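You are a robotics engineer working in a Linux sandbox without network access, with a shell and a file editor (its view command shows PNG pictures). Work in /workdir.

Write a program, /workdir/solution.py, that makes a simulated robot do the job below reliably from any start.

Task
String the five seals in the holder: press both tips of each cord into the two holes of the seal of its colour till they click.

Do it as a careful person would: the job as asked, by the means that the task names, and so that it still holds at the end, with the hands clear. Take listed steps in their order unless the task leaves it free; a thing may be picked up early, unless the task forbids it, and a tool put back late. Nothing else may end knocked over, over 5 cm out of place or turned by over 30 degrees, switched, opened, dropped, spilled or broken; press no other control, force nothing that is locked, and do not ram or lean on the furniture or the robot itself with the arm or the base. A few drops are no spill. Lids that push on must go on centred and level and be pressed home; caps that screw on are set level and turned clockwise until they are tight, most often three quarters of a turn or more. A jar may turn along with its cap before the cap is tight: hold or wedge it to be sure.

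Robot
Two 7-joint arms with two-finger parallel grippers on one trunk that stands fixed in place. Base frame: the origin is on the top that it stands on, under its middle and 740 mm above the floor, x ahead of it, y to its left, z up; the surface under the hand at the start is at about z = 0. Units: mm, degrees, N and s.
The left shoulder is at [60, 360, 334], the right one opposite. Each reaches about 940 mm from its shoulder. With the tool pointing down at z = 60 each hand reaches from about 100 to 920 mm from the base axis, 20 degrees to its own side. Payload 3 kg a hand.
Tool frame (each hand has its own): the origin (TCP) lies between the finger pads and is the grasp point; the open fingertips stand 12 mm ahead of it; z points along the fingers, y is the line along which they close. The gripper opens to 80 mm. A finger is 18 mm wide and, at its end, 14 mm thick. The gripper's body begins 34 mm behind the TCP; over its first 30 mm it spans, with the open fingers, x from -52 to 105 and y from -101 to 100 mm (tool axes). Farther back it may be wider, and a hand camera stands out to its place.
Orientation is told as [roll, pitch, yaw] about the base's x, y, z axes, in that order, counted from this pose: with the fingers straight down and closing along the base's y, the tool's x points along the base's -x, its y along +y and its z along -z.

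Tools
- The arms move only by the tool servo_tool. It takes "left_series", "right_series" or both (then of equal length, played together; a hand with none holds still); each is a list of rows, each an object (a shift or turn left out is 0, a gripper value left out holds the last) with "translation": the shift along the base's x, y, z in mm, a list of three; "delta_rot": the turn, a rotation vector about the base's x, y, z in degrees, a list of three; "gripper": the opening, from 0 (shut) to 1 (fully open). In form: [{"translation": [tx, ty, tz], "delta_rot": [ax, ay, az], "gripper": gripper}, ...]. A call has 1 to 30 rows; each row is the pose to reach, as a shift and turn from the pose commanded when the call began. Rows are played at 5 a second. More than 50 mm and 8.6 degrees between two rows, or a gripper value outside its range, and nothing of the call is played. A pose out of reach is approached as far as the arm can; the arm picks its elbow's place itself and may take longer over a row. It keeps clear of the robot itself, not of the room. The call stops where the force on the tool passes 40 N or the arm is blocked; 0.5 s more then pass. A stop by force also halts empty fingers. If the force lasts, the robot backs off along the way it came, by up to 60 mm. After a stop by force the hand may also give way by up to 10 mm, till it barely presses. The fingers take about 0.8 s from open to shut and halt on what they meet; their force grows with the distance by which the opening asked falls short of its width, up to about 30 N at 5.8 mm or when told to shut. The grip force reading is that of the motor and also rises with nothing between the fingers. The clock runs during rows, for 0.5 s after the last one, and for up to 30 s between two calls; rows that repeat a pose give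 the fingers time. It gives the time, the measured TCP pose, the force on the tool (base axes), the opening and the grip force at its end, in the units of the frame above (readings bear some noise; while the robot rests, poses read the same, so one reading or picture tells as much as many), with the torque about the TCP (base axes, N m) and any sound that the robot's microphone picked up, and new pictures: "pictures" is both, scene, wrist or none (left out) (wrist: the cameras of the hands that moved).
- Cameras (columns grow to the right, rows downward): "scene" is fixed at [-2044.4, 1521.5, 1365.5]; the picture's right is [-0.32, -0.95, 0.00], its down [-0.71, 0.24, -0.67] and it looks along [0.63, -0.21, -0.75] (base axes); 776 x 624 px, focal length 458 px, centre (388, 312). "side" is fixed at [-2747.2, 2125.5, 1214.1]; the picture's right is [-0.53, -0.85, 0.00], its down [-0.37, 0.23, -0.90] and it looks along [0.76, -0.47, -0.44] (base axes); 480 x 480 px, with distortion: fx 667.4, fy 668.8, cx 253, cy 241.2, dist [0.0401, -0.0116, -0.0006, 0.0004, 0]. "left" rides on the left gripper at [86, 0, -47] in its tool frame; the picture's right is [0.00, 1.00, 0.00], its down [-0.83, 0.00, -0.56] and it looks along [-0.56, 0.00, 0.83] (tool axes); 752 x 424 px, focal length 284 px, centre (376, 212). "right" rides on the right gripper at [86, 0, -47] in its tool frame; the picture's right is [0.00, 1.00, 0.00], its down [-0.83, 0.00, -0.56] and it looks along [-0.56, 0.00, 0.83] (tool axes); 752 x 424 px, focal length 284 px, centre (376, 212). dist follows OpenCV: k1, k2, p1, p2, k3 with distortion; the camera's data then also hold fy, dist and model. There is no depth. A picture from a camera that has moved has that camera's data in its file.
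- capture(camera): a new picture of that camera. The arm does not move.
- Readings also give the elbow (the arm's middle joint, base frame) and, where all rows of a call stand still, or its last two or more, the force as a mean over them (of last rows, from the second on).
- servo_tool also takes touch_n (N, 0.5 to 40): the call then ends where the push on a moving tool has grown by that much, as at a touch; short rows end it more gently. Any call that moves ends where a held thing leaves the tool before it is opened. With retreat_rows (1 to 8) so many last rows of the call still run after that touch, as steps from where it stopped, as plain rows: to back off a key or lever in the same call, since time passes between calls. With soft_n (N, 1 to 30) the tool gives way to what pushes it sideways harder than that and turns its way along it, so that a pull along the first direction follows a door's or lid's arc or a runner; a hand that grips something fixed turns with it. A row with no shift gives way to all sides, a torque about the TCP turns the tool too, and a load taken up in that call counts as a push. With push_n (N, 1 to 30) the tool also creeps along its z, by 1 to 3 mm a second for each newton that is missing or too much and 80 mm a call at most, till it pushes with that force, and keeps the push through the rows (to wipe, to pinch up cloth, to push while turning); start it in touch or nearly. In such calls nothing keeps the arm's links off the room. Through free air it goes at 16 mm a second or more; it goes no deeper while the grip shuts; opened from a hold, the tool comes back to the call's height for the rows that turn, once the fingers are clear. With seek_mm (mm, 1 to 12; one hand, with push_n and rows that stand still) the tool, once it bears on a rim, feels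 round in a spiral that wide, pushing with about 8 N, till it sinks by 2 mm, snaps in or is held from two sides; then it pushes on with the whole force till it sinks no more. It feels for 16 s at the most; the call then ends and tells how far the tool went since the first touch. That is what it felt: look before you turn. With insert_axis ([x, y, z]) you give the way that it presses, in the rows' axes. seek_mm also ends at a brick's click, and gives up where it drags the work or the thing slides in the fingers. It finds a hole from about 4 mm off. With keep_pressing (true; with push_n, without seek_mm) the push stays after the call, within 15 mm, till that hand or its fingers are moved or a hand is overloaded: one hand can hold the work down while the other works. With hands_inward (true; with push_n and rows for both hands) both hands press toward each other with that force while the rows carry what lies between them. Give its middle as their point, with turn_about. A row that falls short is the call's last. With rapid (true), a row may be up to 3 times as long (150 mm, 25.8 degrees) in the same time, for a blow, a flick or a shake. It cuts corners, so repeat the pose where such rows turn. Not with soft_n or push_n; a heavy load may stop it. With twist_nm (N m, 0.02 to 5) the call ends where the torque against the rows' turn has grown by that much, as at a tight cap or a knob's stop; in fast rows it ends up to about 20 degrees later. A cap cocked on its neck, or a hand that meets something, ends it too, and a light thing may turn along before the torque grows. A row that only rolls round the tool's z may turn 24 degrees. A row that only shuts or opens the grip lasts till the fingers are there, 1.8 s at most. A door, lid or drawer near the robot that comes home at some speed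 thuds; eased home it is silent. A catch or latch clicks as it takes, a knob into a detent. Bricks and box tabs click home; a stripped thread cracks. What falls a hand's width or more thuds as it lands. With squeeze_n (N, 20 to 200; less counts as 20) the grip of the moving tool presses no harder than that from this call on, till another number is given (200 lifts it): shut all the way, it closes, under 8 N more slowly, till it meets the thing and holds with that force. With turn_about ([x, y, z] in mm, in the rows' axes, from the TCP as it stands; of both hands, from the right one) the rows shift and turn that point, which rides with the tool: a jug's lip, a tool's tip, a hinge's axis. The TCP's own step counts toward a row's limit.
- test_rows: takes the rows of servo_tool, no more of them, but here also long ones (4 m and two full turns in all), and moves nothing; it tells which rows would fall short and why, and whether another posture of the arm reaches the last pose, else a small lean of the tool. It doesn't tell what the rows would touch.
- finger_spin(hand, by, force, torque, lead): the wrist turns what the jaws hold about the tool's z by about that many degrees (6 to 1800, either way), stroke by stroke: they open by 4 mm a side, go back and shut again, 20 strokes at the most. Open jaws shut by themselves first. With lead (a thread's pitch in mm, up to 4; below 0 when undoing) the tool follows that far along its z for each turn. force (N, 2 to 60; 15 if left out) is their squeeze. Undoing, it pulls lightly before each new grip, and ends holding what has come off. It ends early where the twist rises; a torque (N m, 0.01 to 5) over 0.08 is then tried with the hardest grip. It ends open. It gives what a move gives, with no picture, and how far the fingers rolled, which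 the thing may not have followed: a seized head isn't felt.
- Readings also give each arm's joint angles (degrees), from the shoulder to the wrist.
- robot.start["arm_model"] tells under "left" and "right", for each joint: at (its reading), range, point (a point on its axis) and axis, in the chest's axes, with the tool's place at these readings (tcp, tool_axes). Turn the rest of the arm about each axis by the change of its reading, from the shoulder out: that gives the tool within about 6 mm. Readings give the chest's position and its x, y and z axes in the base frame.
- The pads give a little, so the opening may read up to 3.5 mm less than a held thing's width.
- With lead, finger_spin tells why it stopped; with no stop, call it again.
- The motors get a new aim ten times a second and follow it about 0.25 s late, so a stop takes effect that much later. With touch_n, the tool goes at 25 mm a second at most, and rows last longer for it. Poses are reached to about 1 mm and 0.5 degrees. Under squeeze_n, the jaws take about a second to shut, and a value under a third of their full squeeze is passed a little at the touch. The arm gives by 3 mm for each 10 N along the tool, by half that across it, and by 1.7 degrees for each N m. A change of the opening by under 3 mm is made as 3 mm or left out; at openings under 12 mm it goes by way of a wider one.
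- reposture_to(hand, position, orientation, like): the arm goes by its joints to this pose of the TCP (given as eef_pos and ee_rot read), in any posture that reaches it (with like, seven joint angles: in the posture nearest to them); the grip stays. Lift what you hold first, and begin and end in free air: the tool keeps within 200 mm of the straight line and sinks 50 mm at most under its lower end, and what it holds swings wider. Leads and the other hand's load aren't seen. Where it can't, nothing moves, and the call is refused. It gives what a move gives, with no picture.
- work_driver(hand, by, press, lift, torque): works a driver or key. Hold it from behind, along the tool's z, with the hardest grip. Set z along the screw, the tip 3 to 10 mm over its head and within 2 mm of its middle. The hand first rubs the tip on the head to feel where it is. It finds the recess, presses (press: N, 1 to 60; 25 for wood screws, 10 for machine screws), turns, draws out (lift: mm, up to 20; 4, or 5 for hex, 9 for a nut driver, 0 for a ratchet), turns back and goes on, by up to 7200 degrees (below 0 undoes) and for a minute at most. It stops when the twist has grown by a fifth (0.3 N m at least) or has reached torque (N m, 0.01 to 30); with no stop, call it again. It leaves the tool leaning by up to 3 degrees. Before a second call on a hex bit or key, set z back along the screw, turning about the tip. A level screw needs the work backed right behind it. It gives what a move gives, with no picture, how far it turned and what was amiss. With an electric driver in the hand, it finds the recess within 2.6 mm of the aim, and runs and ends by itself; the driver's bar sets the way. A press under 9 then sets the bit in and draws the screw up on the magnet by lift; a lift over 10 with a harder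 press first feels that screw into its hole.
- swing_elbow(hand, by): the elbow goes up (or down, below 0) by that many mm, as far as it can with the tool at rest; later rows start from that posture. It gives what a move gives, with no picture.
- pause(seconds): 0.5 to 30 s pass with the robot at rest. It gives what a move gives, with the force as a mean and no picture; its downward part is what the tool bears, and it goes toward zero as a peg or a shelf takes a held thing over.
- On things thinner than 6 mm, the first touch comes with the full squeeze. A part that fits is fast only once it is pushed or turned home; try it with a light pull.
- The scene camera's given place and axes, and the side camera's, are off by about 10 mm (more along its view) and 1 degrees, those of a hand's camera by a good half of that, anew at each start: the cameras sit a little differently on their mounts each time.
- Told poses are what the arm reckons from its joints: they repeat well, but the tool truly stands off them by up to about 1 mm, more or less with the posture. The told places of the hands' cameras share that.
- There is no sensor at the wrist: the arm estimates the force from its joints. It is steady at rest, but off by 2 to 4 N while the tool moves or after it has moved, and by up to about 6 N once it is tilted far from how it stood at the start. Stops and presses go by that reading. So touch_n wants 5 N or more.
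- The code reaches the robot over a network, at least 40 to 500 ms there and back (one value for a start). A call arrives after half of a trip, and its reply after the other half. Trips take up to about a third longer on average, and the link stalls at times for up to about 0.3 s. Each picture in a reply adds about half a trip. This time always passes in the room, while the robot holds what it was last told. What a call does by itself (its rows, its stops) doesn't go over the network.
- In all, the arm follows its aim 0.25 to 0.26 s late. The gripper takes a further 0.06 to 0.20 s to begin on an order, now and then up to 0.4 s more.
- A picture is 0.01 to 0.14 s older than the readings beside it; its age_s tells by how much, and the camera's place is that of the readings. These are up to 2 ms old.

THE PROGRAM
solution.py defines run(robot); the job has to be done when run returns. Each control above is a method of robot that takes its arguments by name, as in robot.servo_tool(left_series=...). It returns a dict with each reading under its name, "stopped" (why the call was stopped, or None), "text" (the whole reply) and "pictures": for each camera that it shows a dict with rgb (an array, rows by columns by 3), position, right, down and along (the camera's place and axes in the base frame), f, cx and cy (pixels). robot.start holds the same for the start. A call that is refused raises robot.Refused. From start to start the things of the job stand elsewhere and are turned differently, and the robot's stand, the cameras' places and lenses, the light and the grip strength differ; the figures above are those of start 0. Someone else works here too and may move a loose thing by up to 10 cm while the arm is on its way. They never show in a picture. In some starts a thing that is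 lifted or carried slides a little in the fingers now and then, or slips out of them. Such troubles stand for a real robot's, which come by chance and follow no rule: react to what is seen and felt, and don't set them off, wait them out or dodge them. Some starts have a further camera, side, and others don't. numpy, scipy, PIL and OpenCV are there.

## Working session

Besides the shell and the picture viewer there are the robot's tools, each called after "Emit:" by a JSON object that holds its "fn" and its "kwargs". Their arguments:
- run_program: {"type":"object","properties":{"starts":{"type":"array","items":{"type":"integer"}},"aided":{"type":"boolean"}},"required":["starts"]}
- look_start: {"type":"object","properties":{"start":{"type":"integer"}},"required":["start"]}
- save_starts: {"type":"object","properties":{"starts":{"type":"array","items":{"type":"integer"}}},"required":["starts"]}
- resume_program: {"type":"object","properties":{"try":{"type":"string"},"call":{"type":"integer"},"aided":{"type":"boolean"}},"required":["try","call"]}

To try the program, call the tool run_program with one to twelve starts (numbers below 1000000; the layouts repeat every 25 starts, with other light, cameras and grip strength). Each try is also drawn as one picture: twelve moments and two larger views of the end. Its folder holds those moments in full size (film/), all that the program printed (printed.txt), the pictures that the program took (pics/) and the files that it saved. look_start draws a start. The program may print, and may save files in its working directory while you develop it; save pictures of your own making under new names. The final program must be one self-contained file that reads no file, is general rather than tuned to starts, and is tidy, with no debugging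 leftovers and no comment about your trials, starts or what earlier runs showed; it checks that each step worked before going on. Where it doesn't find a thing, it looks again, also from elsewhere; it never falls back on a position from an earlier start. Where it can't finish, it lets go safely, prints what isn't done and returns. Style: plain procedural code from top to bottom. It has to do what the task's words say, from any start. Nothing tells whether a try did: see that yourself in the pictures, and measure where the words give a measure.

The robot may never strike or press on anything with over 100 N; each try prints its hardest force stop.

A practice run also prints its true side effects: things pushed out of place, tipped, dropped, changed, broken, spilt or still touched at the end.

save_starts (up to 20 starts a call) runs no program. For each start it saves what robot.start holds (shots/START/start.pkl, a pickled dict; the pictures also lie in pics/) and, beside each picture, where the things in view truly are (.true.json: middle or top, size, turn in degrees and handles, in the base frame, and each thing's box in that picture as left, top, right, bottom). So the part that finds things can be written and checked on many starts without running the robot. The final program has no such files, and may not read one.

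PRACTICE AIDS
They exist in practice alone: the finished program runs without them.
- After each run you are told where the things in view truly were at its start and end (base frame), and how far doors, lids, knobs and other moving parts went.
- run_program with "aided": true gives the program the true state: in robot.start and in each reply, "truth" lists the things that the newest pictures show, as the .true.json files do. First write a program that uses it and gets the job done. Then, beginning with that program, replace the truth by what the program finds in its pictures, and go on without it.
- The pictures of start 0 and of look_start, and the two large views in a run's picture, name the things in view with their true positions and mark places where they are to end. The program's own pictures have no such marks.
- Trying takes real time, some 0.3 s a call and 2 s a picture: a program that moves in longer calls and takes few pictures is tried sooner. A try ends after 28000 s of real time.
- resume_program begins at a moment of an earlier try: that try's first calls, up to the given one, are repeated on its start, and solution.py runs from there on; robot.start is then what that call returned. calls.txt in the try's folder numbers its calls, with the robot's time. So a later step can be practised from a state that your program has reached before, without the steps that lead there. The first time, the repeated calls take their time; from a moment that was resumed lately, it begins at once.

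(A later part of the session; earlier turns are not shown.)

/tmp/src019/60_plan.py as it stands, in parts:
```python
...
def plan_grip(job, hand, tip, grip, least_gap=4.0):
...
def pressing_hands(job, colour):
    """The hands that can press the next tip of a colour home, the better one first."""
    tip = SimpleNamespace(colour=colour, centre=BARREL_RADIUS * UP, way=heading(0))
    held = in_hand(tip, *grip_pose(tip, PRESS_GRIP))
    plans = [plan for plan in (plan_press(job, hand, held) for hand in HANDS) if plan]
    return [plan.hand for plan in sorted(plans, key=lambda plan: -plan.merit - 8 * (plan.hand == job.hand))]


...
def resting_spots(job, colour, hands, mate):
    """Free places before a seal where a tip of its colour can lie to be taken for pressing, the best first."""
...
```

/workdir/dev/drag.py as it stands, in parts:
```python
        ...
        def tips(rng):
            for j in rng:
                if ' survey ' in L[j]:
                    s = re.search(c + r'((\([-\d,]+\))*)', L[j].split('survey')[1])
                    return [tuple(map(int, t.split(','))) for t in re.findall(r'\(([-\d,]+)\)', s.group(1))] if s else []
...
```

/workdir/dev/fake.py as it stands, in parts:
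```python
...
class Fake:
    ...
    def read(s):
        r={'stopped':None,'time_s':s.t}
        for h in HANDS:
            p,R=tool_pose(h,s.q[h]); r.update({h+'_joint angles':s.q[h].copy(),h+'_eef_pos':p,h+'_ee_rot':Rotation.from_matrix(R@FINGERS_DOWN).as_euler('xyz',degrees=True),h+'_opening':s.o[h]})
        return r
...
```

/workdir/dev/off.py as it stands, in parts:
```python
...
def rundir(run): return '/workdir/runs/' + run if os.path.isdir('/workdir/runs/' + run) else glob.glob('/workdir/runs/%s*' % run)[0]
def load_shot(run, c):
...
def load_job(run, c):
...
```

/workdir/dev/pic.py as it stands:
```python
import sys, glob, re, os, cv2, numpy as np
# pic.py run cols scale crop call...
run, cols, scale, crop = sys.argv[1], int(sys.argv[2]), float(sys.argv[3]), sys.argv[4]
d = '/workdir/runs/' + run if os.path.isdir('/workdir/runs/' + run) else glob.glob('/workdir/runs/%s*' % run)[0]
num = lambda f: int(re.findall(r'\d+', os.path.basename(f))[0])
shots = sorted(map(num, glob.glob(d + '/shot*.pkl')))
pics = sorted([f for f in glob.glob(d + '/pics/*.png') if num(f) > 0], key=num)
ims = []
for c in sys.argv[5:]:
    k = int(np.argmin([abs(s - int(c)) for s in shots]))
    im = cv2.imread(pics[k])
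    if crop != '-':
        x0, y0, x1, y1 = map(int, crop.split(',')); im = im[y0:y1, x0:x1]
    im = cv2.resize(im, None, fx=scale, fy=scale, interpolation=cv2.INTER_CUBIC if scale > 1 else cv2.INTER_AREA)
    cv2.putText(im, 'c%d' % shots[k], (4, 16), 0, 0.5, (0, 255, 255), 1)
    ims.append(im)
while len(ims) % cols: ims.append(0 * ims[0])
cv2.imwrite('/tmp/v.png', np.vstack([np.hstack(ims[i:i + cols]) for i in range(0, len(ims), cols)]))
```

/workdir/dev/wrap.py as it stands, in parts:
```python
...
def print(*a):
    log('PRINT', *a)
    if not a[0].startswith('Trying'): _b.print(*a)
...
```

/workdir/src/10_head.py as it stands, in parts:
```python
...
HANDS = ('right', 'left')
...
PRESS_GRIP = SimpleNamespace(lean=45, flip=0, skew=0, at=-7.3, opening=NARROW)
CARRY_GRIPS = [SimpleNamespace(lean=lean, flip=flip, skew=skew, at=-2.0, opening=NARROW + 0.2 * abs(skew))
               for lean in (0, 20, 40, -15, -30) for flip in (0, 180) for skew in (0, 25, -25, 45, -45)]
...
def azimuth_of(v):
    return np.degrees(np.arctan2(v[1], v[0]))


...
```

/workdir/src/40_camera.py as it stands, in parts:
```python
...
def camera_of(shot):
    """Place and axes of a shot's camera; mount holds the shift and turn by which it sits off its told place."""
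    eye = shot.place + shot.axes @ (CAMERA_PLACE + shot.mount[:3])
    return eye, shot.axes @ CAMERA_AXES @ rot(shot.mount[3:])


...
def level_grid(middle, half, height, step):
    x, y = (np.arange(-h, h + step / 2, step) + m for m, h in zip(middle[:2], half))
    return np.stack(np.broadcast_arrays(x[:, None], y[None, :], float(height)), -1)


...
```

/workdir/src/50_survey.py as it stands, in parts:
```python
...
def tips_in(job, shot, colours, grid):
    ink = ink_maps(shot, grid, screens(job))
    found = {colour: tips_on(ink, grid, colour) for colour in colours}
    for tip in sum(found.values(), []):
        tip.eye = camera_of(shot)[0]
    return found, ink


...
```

View /tmp/v.png

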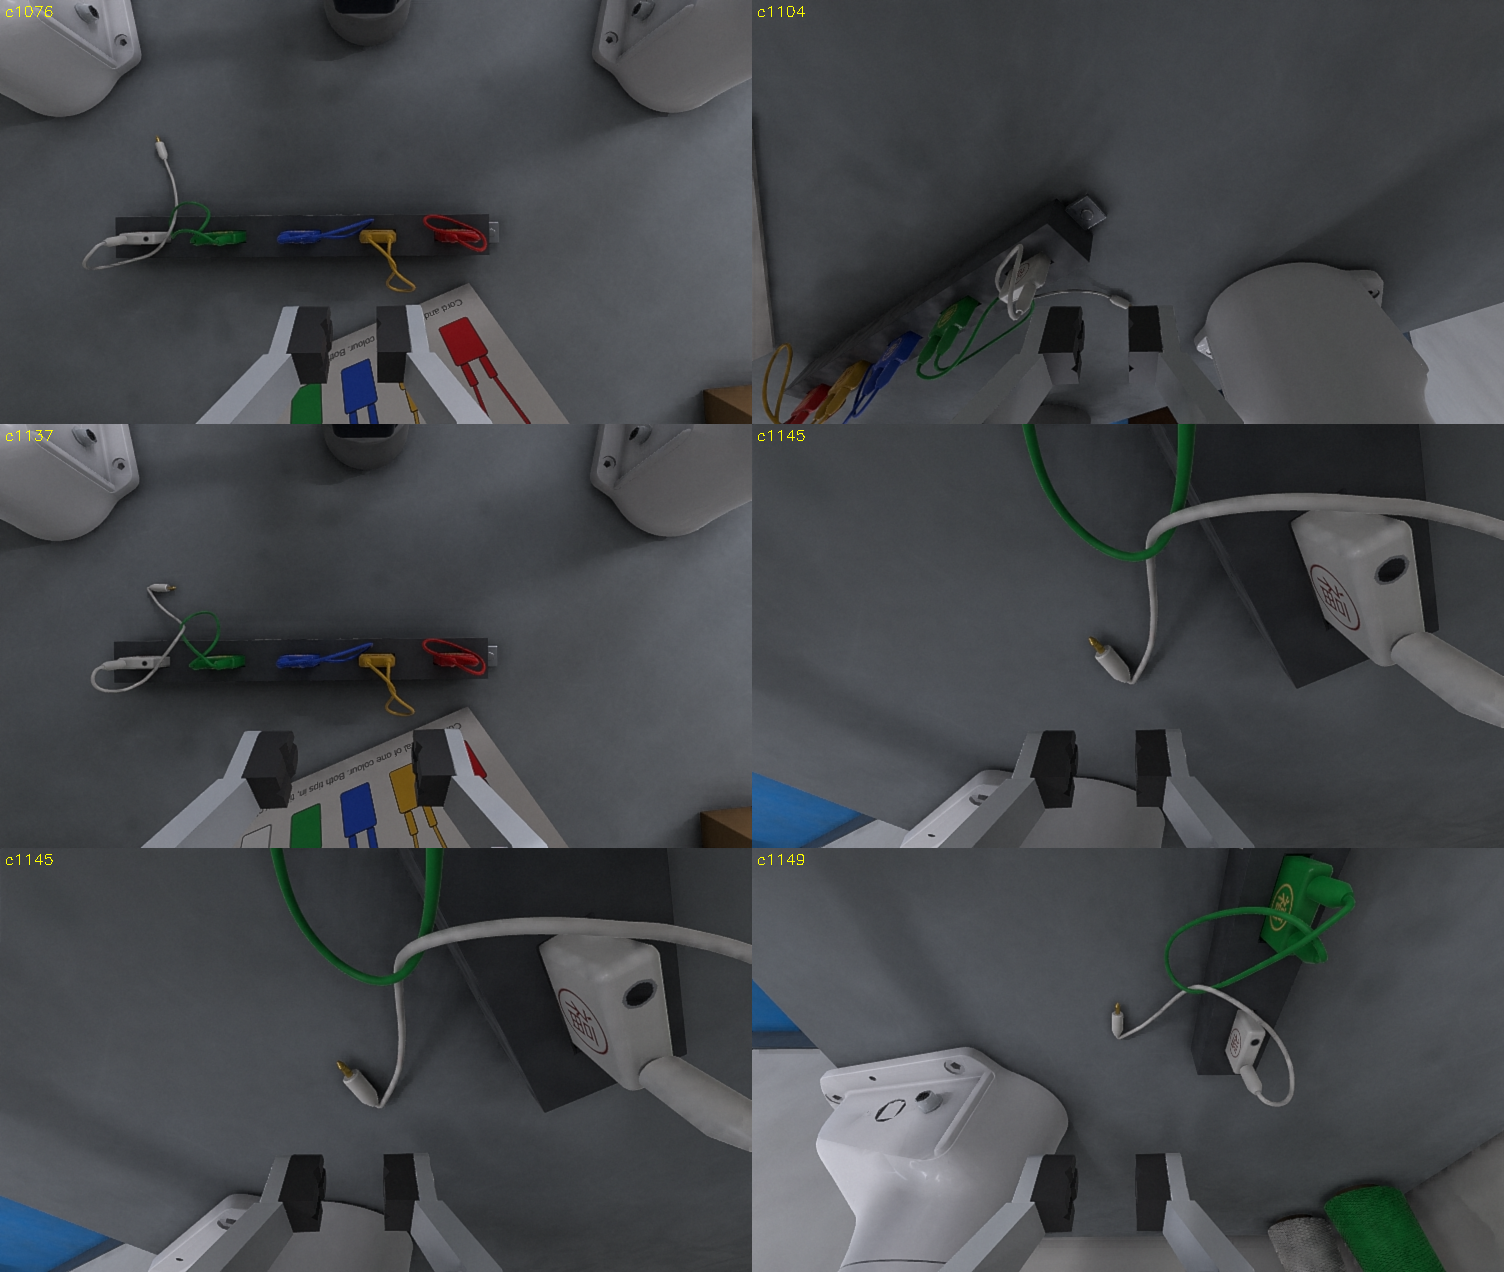

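```bash
cd /workdir && cat src/20_kin.py | sed -n 75,200p; cat > /tmp/a1.py <<'EOF'
exec(open('/workdir/dev/off.py').read())
run = '020_start2'
job = load_job(run, 1137)
tip = job.tips['white'][0]
shots = sorted(map(num, glob.glob(rundir(run) + '/shot*.pkl')))
for c in [s for s in shots if 1137 <= s <= 1149]:
    s = load_shot(run, c)
    grid = level_grid(tip.centre, (70, 70), tip.centre[2], 1)
    print(c, camera_of(s)[0], [(t.centre, round(azimuth_of(t.way)), round(t.score, 2)) for t in tips_in(job, s, ['white'], grid)[0]['white']], [(t['centre'], t['yaw'], t['tilt']) for t in s.truth if t['name'] == 'white cord tip'])
job = load_job(run, 1076)
tip = job.tips['white'][0]
for hand in HANDS:
    print(hand, [(g.lean, g.flip, g.skew, round(p.merit)) for g in [PRESS_GRIP] + CARRY_GRIPS for p in [plan_grip(job, hand, tip, g)] if p])
hands = pressing_hands(job, 'white'); print(hands)
spots = list(islice(resting_spots(job, 'white', hands, None), 14))
print([(s.centre[:2], round(azimuth_of(s.way)), round(s.cost, 1)) for s in spots])
EOF
python3 /tmp/a1.py
```

```text
def shifted(hand, q, shift, turn=np.zeros(3)):
    """The postures that a stack of postures ends in when the tool is shifted and turned."""
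    start, facing = link_frames(hand, q)[-1]
    for share in (0.25, 0.5, 0.75, 1, 1):
        frames = link_frames(hand, q)
        place, axes = frames[-1]
        spins = np.stack([a[:, :, 1] if k % 2 else -SIDE[hand] * a[:, :, 2] for k, (_, a) in enumerate(frames)], 1)
        levers = place[:, None] - np.stack([frames[k][0] for k in (0, 0, 0, 3, 4, 4, 6)], 1)
        effect = np.dstack([np.cross(spins, levers), 200 * spins])
        error = np.hstack([start + share * shift - place, 100 * np.cross(axes, rot(share * turn) @ facing, axis=1).sum(2)])
        pull = np.linalg.solve(effect.transpose(0, 2, 1) @ effect + 25 * np.eye(6), error[..., None])
        q = q + np.degrees(effect @ pull)[..., 0]
    return q


# ---------------------------------------------------------------- clearances

def arm_balls(opening):
    """Balls (link, x, y, z, radius) that cover an arm, its hand, its camera and its fingers."""
    finger = opening / 2 + 7
    balls = [(1, 0, 80, 0, 60), (1, 0, 30, 70, 60), (1, 0, 0, 160, 60),
             (2, -82, 0, -85, 60), (2, 0, 55, 0, 58), (3, 0, -55, 0, 58), (3, 0, 0, 0, 58), (3, -82, 0, 75, 60),
             (4, 0, 0, -235, 62), (4, 0, 45, -180, 52), (4, 0, 80, -130, 38), (4, 0, 90, -90, 36),
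             (4, 0, 95, -50, 38), (4, 0, 45, 0, 52), (4, 0, 82, 0, 52),
             (5, 0, 0, 0, 52), (5, -45, 0, -5, 50), (5, -85, 0, 10, 50), (5, -86, 0, -38, 50), (5, -88, 0, 60, 48),
             (6, 0, 50, -130, 27), (6, 0, 70, -127, 23), (6, 0, -65, -118, 12), (6, 0, -93, -112, 14),
             (6, 0, 0, -95, 33), (6, 26, 0, -120, 22), (6, -26, 0, -120, 22),
             (6, 91, 0, -59, 22), (6, 65, 0, -78, 12), (6, 45, 0, -85, 12)]
    balls += [(6, 0, y, z, 22) for y in (-83, -55, -28, 0, 28, 55, 83) for z in (-85, -52)]
    balls += [(6, -41, y, z, 15) for y in (-8, 8) for z in (-56, -76)]
    balls += [(6, 0, s * (finger + y), z, r) for s in (1, -1) for y, z, r in ((0, 2, 12), (8, -20, 14))]
    return np.array(balls, float)


def box(centre, half, axes=np.eye(3)):
    return np.asarray(centre, float), np.asarray(axes, float), np.asarray(half, float), 0.0


def rod(a, b, radius):
    """A capsule, told as a box without width that has a rounded skin."""
    a, b = np.asarray(a, float), np.asarray(b, float)
    z = unit(b - a)
    x = unit(np.cross(z, [0.31, 0.77, 0.55]))
    return (a + b) / 2, np.stack([x, np.cross(z, x), z], 1), np.array([0, 0, np.linalg.norm(b - a) / 2]), radius


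def distance_to(solids, points):
    """Signed distance from each point to the nearest of some solids."""
    flat = np.ascontiguousarray(points.reshape(-1, 3).T, np.float32)
    nearest = np.full(flat.shape[1], 1e4, np.float32)
    for centre, axes, half, skin in solids:
        d = np.abs(np.float32(axes.T) @ flat - np.float32(centre @ axes)[:, None]) - np.float32(half)[:, None]
        out = np.maximum(d, 0)
        gap = np.sqrt((out * out).sum(0)) + np.minimum(d.max(0), 0) - np.float32(skin)
        np.minimum(nearest, gap, out=nearest)
    return nearest.reshape(points.shape[:-1]).astype(float)


def base_solids(hand, spare=0):
    x, y, z = shoulder(hand)
    return [rod([x, y, 0], [x, y, 70], 102), rod([x, y, 0], [x, y, z], 62 + spare), box([x - 70, y, 60], [85, 98, 60])]


def mast_solids():
    return [rod([0, 0, 100], [-160, 0, 900], 30), rod([0, 0, -10], [0, 0, 20], 54), box([-14, 0, 96], [86, 25, 6])]


def bench_solids():
    """The bench top, the walls, and the room left for the stores at the back of the bench."""
    return [box([300, 0, -100], [2000, 2000, 100]), box([740, 0, 500], [100, 2000, 1000]),
            box([300, -880, 500], [2000, 100, 1000]),
            box([545, 600, 0], [105, 230, 110]), box([545, -600, 0], [100, 240, 175])]


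def chart_solids(foot, azimuth, half_width):
    """A board that leans back from the middle of its lower edge, and the stand behind it."""
    flat = rot([0, 0, azimuth])
    board = flat @ rot([0, CHART_LEAN, 0])
    return [box(foot + board @ [8, 0, CHART_HEIGHT / 2], [10, half_width, CHART_HEIGHT / 2 + 2], board),
            box(foot + flat @ [125, 0, 90], [25, half_width, 90], flat)]


def idle_arm_solids(hand, q):
    frames = [(place[0], axes[0]) for place, axes in link_frames(hand, q)]
    parts = [(0, (0, -80, 0), (0, 80, 0), 60), (0, (0, 0, -120), (0, -70, -20), 60), (1, (0, 60, 30), (0, 0, 230), 66),
             (2, (0, -60, 0), (0, 60, 0), 66), (3, (0, 0, 0), (-82, 0, 90), 70), (4, (0, 0, -260), (0, 70, 0), 74),
             (5, (0, 0, 0), (-88, 0, -20), 68), (6, (0, 0, -220), (0, 0, -40), 60), (6, (0, -70, -80), (0, 70, -80), 62),
             (6, (0, 0, -80), (91, 0, -59), 30)]
    return [rod(frames[k][0] + frames[k][1] @ a, frames[k][0] + frames[k][1] @ b, r) for k, a, b, r in parts]


def job_solids(job):
    """The holder, the seals, the chart and the tips that stand in the seals."""
    standing = [holes[k] for colour, holes in job.holes.items() for k in job.filled[colour]]
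    return sum(job.things.values(), []) + [rod(hole, hole + 17 * UP, BARREL_RADIUS + 0.5) for hole in standing]


def surroundings(job, hand, other_posture=PARKED):
    """All that one arm has to keep clear of, apart from itself."""
    other = OTHER[hand]
    return (bench_solids() + mast_solids() + base_solids(other, 40) + idle_arm_solids(other, other_posture)
            + job_solids(job))


def clearances(hand, q, solids, opening):
    """For a stack of postures, how far each ball of the arm is from the solids and from the arm's own links."""
    balls = arm_balls(opening)
    frames = link_frames(hand, q)
    link, radius = balls[:, 0].astype(int), balls[:, 4]
    centres = np.concatenate([frames[k][0][:, None] + balls[link == k, 1:4] @ frames[k][1].transpose(0, 2, 1)
                              for k in range(1, 7)], 1)
    gap = distance_to(solids, centres)
    gap[:, link >= 4] = np.minimum(gap[:, link >= 4], distance_to(base_solids(hand), centres[:, link >= 4]))
    own = [(0, link >= 4, SHOULDER_SOLIDS), (4, (link == 6) & (balls[:, 3] > -100), FOREARM_SOLIDS)]
    for k, chosen, parts in own:
        local = (centres[:, chosen] - frames[k][0][:, None]) @ frames[k][1]
        gap[:, chosen] = np.minimum(gap[:, chosen], distance_to(parts, local))
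    return gap - radius


SHOULDER_SOLIDS = [rod((0, -80, 0), (0, 80, 0), 60), rod((0, 0, -120), (0, -70, -20), 60)]
FOREARM_SOLIDS = [rod((0, 0, 0), (0, 80, 0), 48), rod((0, 85, 0), (0, 70, -200), 36)]


1137 [244.3   6.7 336.1] [(array([ 187.2, -236.2,    4. ]), 90, 1.44), (array([ 253.3, -223.8,    4. ]), -30, 0.76), (array([ 236.3, -215.6,    4. ]), 150, 0.71)] [([188.0, -237.0, 4.0], 178.0, 90), ([271.0, -240.0, 61.0], -25.0, 2)]
1142 [ 281.3 -202.1  104.6] [(array([ 251.8, -202. ,    4. ]), -40, 0.92)] [([188.0, -237.0, 4.0], 178.0, 90), ([271.0, -240.0, 61.0], -25.0, 2)]
1145 [ 241.9 -174.1  104.4] [(array([ 187. , -234.4,    4. ]), 80, 1.29), (array([ 254.4, -204.7,    4. ]), -10, 0.81)] [([188.0, -237.0, 4.0], 178.0, 90), ([271.0, -240.0, 61.0], -25.0, 2)]
1149 [ 193.5 -113.5  184.6] [(array([ 187.2, -237.2,    4. ]), 90, 1.6)] [([188.0, -237.0, 4.0], 178.0, 90), ([271.0, -240.0, 61.0], -25.0, 2)]
right [(0, 180, 25, 0), (0, 180, 45, 0), (-15, 180, 45, 10)]
left [(-15, 180, 45, 35)]
['left', 'right']
[(array([ 107.4, -219.4]), -155, 1.6), (array([ 107.4, -219.4]), -130, 2.2), (array([ 120.4, -229.3]), -155, 2.9), (array([ 133.4, -219.3]), -155, 3.0), (array([ 120.4, -239.3]), -155, 3.0), (array([ 120.4, -219.3]), -155, 3.0), (array([ 133.5, -249.3]), -155, 3.1), (array([ 120.3, -159.3]), -180, 3.2), (array([ 133.4, -239.3]), -155, 3.3), (array([ 120.4, -199.3]), -155, 3.3), (array([ 120.2, -149.3]), -180, 3.3), (array([ 120.3, -189.3]), -155, 3.4), (array([ 133.4, -229.3]), -130, 3.5), (array([ 133.4, -229.3]), -155, 3.5)]
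```

```bash
cd /workdir && for d in runs/01[5-9]_* runs/020_*; do a=$(grep -c "cannot be taken" $d/log.txt); b=$(grep -c "STEP .* pull" $d/log.txt); c=$(grep -c "not where it was seen" $d/log.txt); [ $((a+b+c)) -gt 0 ] && echo ${d#runs/} cannot $a pull $b notseen $c $(grep "PRINT \(All\|Not\)" $d/log.txt | cut -c12-50); done; ls -d runs/01[5-9]_* runs/020_* | wc -l; sed -n '/c932/,$p' runs/020_start21/log.txt | grep "STEP\|PRINT\|survey\| lay \|fit\|press " | head -12 | cut -c1-150; python3 dev/pic.py 020_start21 2 0.8 - 895 953 968 1002
```

```text
015_start100 cannot 0 pull 0 notseen 6 RINT Not strung: green (1 of 2 tips)
015_start106 cannot 0 pull 0 notseen 6 PRINT Not strung: white (1 of 2 tips)
015_start107 cannot 0 pull 0 notseen 3 RINT All five seals are strung.
016_start102 cannot 0 pull 0 notseen 1 PRINT All five seals are strung.
016_start105 cannot 0 pull 0 notseen 1 PRINT All five seals are strung.
016_start106 cannot 1 pull 0 notseen 0 RINT All five seals are strung.
016_start112 cannot 0 pull 2 notseen 1 PRINT All five seals are strung.
016_start121 cannot 0 pull 0 notseen 1 PRINT All five seals are strung.
017_start102 cannot 0 pull 4 notseen 0 PRINT All five seals are strung.
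017_start108 cannot 0 pull 4 notseen 0 PRINT Not strung: green (2 of 2 tips)
017_start110 cannot 0 pull 4 notseen 0 PRINT All five seals are strung.
017_start121 cannot 0 pull 4 notseen 0 PRINT All five seals are strung.
017_start123 cannot 0 pull 4 notseen 0 PRINT All five seals are strung.
019_start200 cannot 1 pull 1 notseen 0 PRINT Not done: 1 white tip(s) not in t
019_start209 cannot 0 pull 0 notseen 1 RINT All five seals are strung.
019_start214 cannot 1 pull 0 notseen 0 PRINT All five seals are strung.
019_start216 cannot 0 pull 7 notseen 0 PRINT Not done: 1 white tip(s) not in t
020_start2 cannot 2 pull 7 notseen 2 PRINT Not done: 1 white tip(s) not in t
020_start21 cannot 8 pull 0 notseen 2 PRINT Not done: 1 gold tip(s) not in th
020_start8 cannot 0 pull 1 notseen 0 PRINT All five seals are strung.
42
1273 c932 PRINT FAKE gold 0
1298 c951 survey 0 go(243,129,-90)
1298 c951 STEP gold move left [243.6 129.2  34. ] (20, 180, 25) 8.1
1327 c968 fit [242.7 142.6   7.2] -94 -7 T-me [ 0.3  0.4 -3.2] yaw 173.0 tilt 90
1327 c968 PRINT Trying again: the gold tip cannot be taken as it lies.
1333 c973 survey 0 go(243,128,-90)
1333 c973 STEP gold move left [243.6 128.5  34. ] (-15, 0, 45) 7.2
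1362 c989 fit [242.9 142.8   6.9] -94 -7 T-me [ 0.1  0.2 -2.9] yaw 173.0 tilt 90
1362 c989 PRINT Trying again: the gold tip cannot be taken as it lies.
1368 c994 survey 0 go(244,129,-90)
1368 c994 STEP gold move left [244.5 129.4  34. ] (20, 180, 25) 7.1
1383 c1002 fit [243.5 143.3   4.6] -98 9 T-me [-0.5 -0.3 -0.6] yaw 173.0 tilt 90
```

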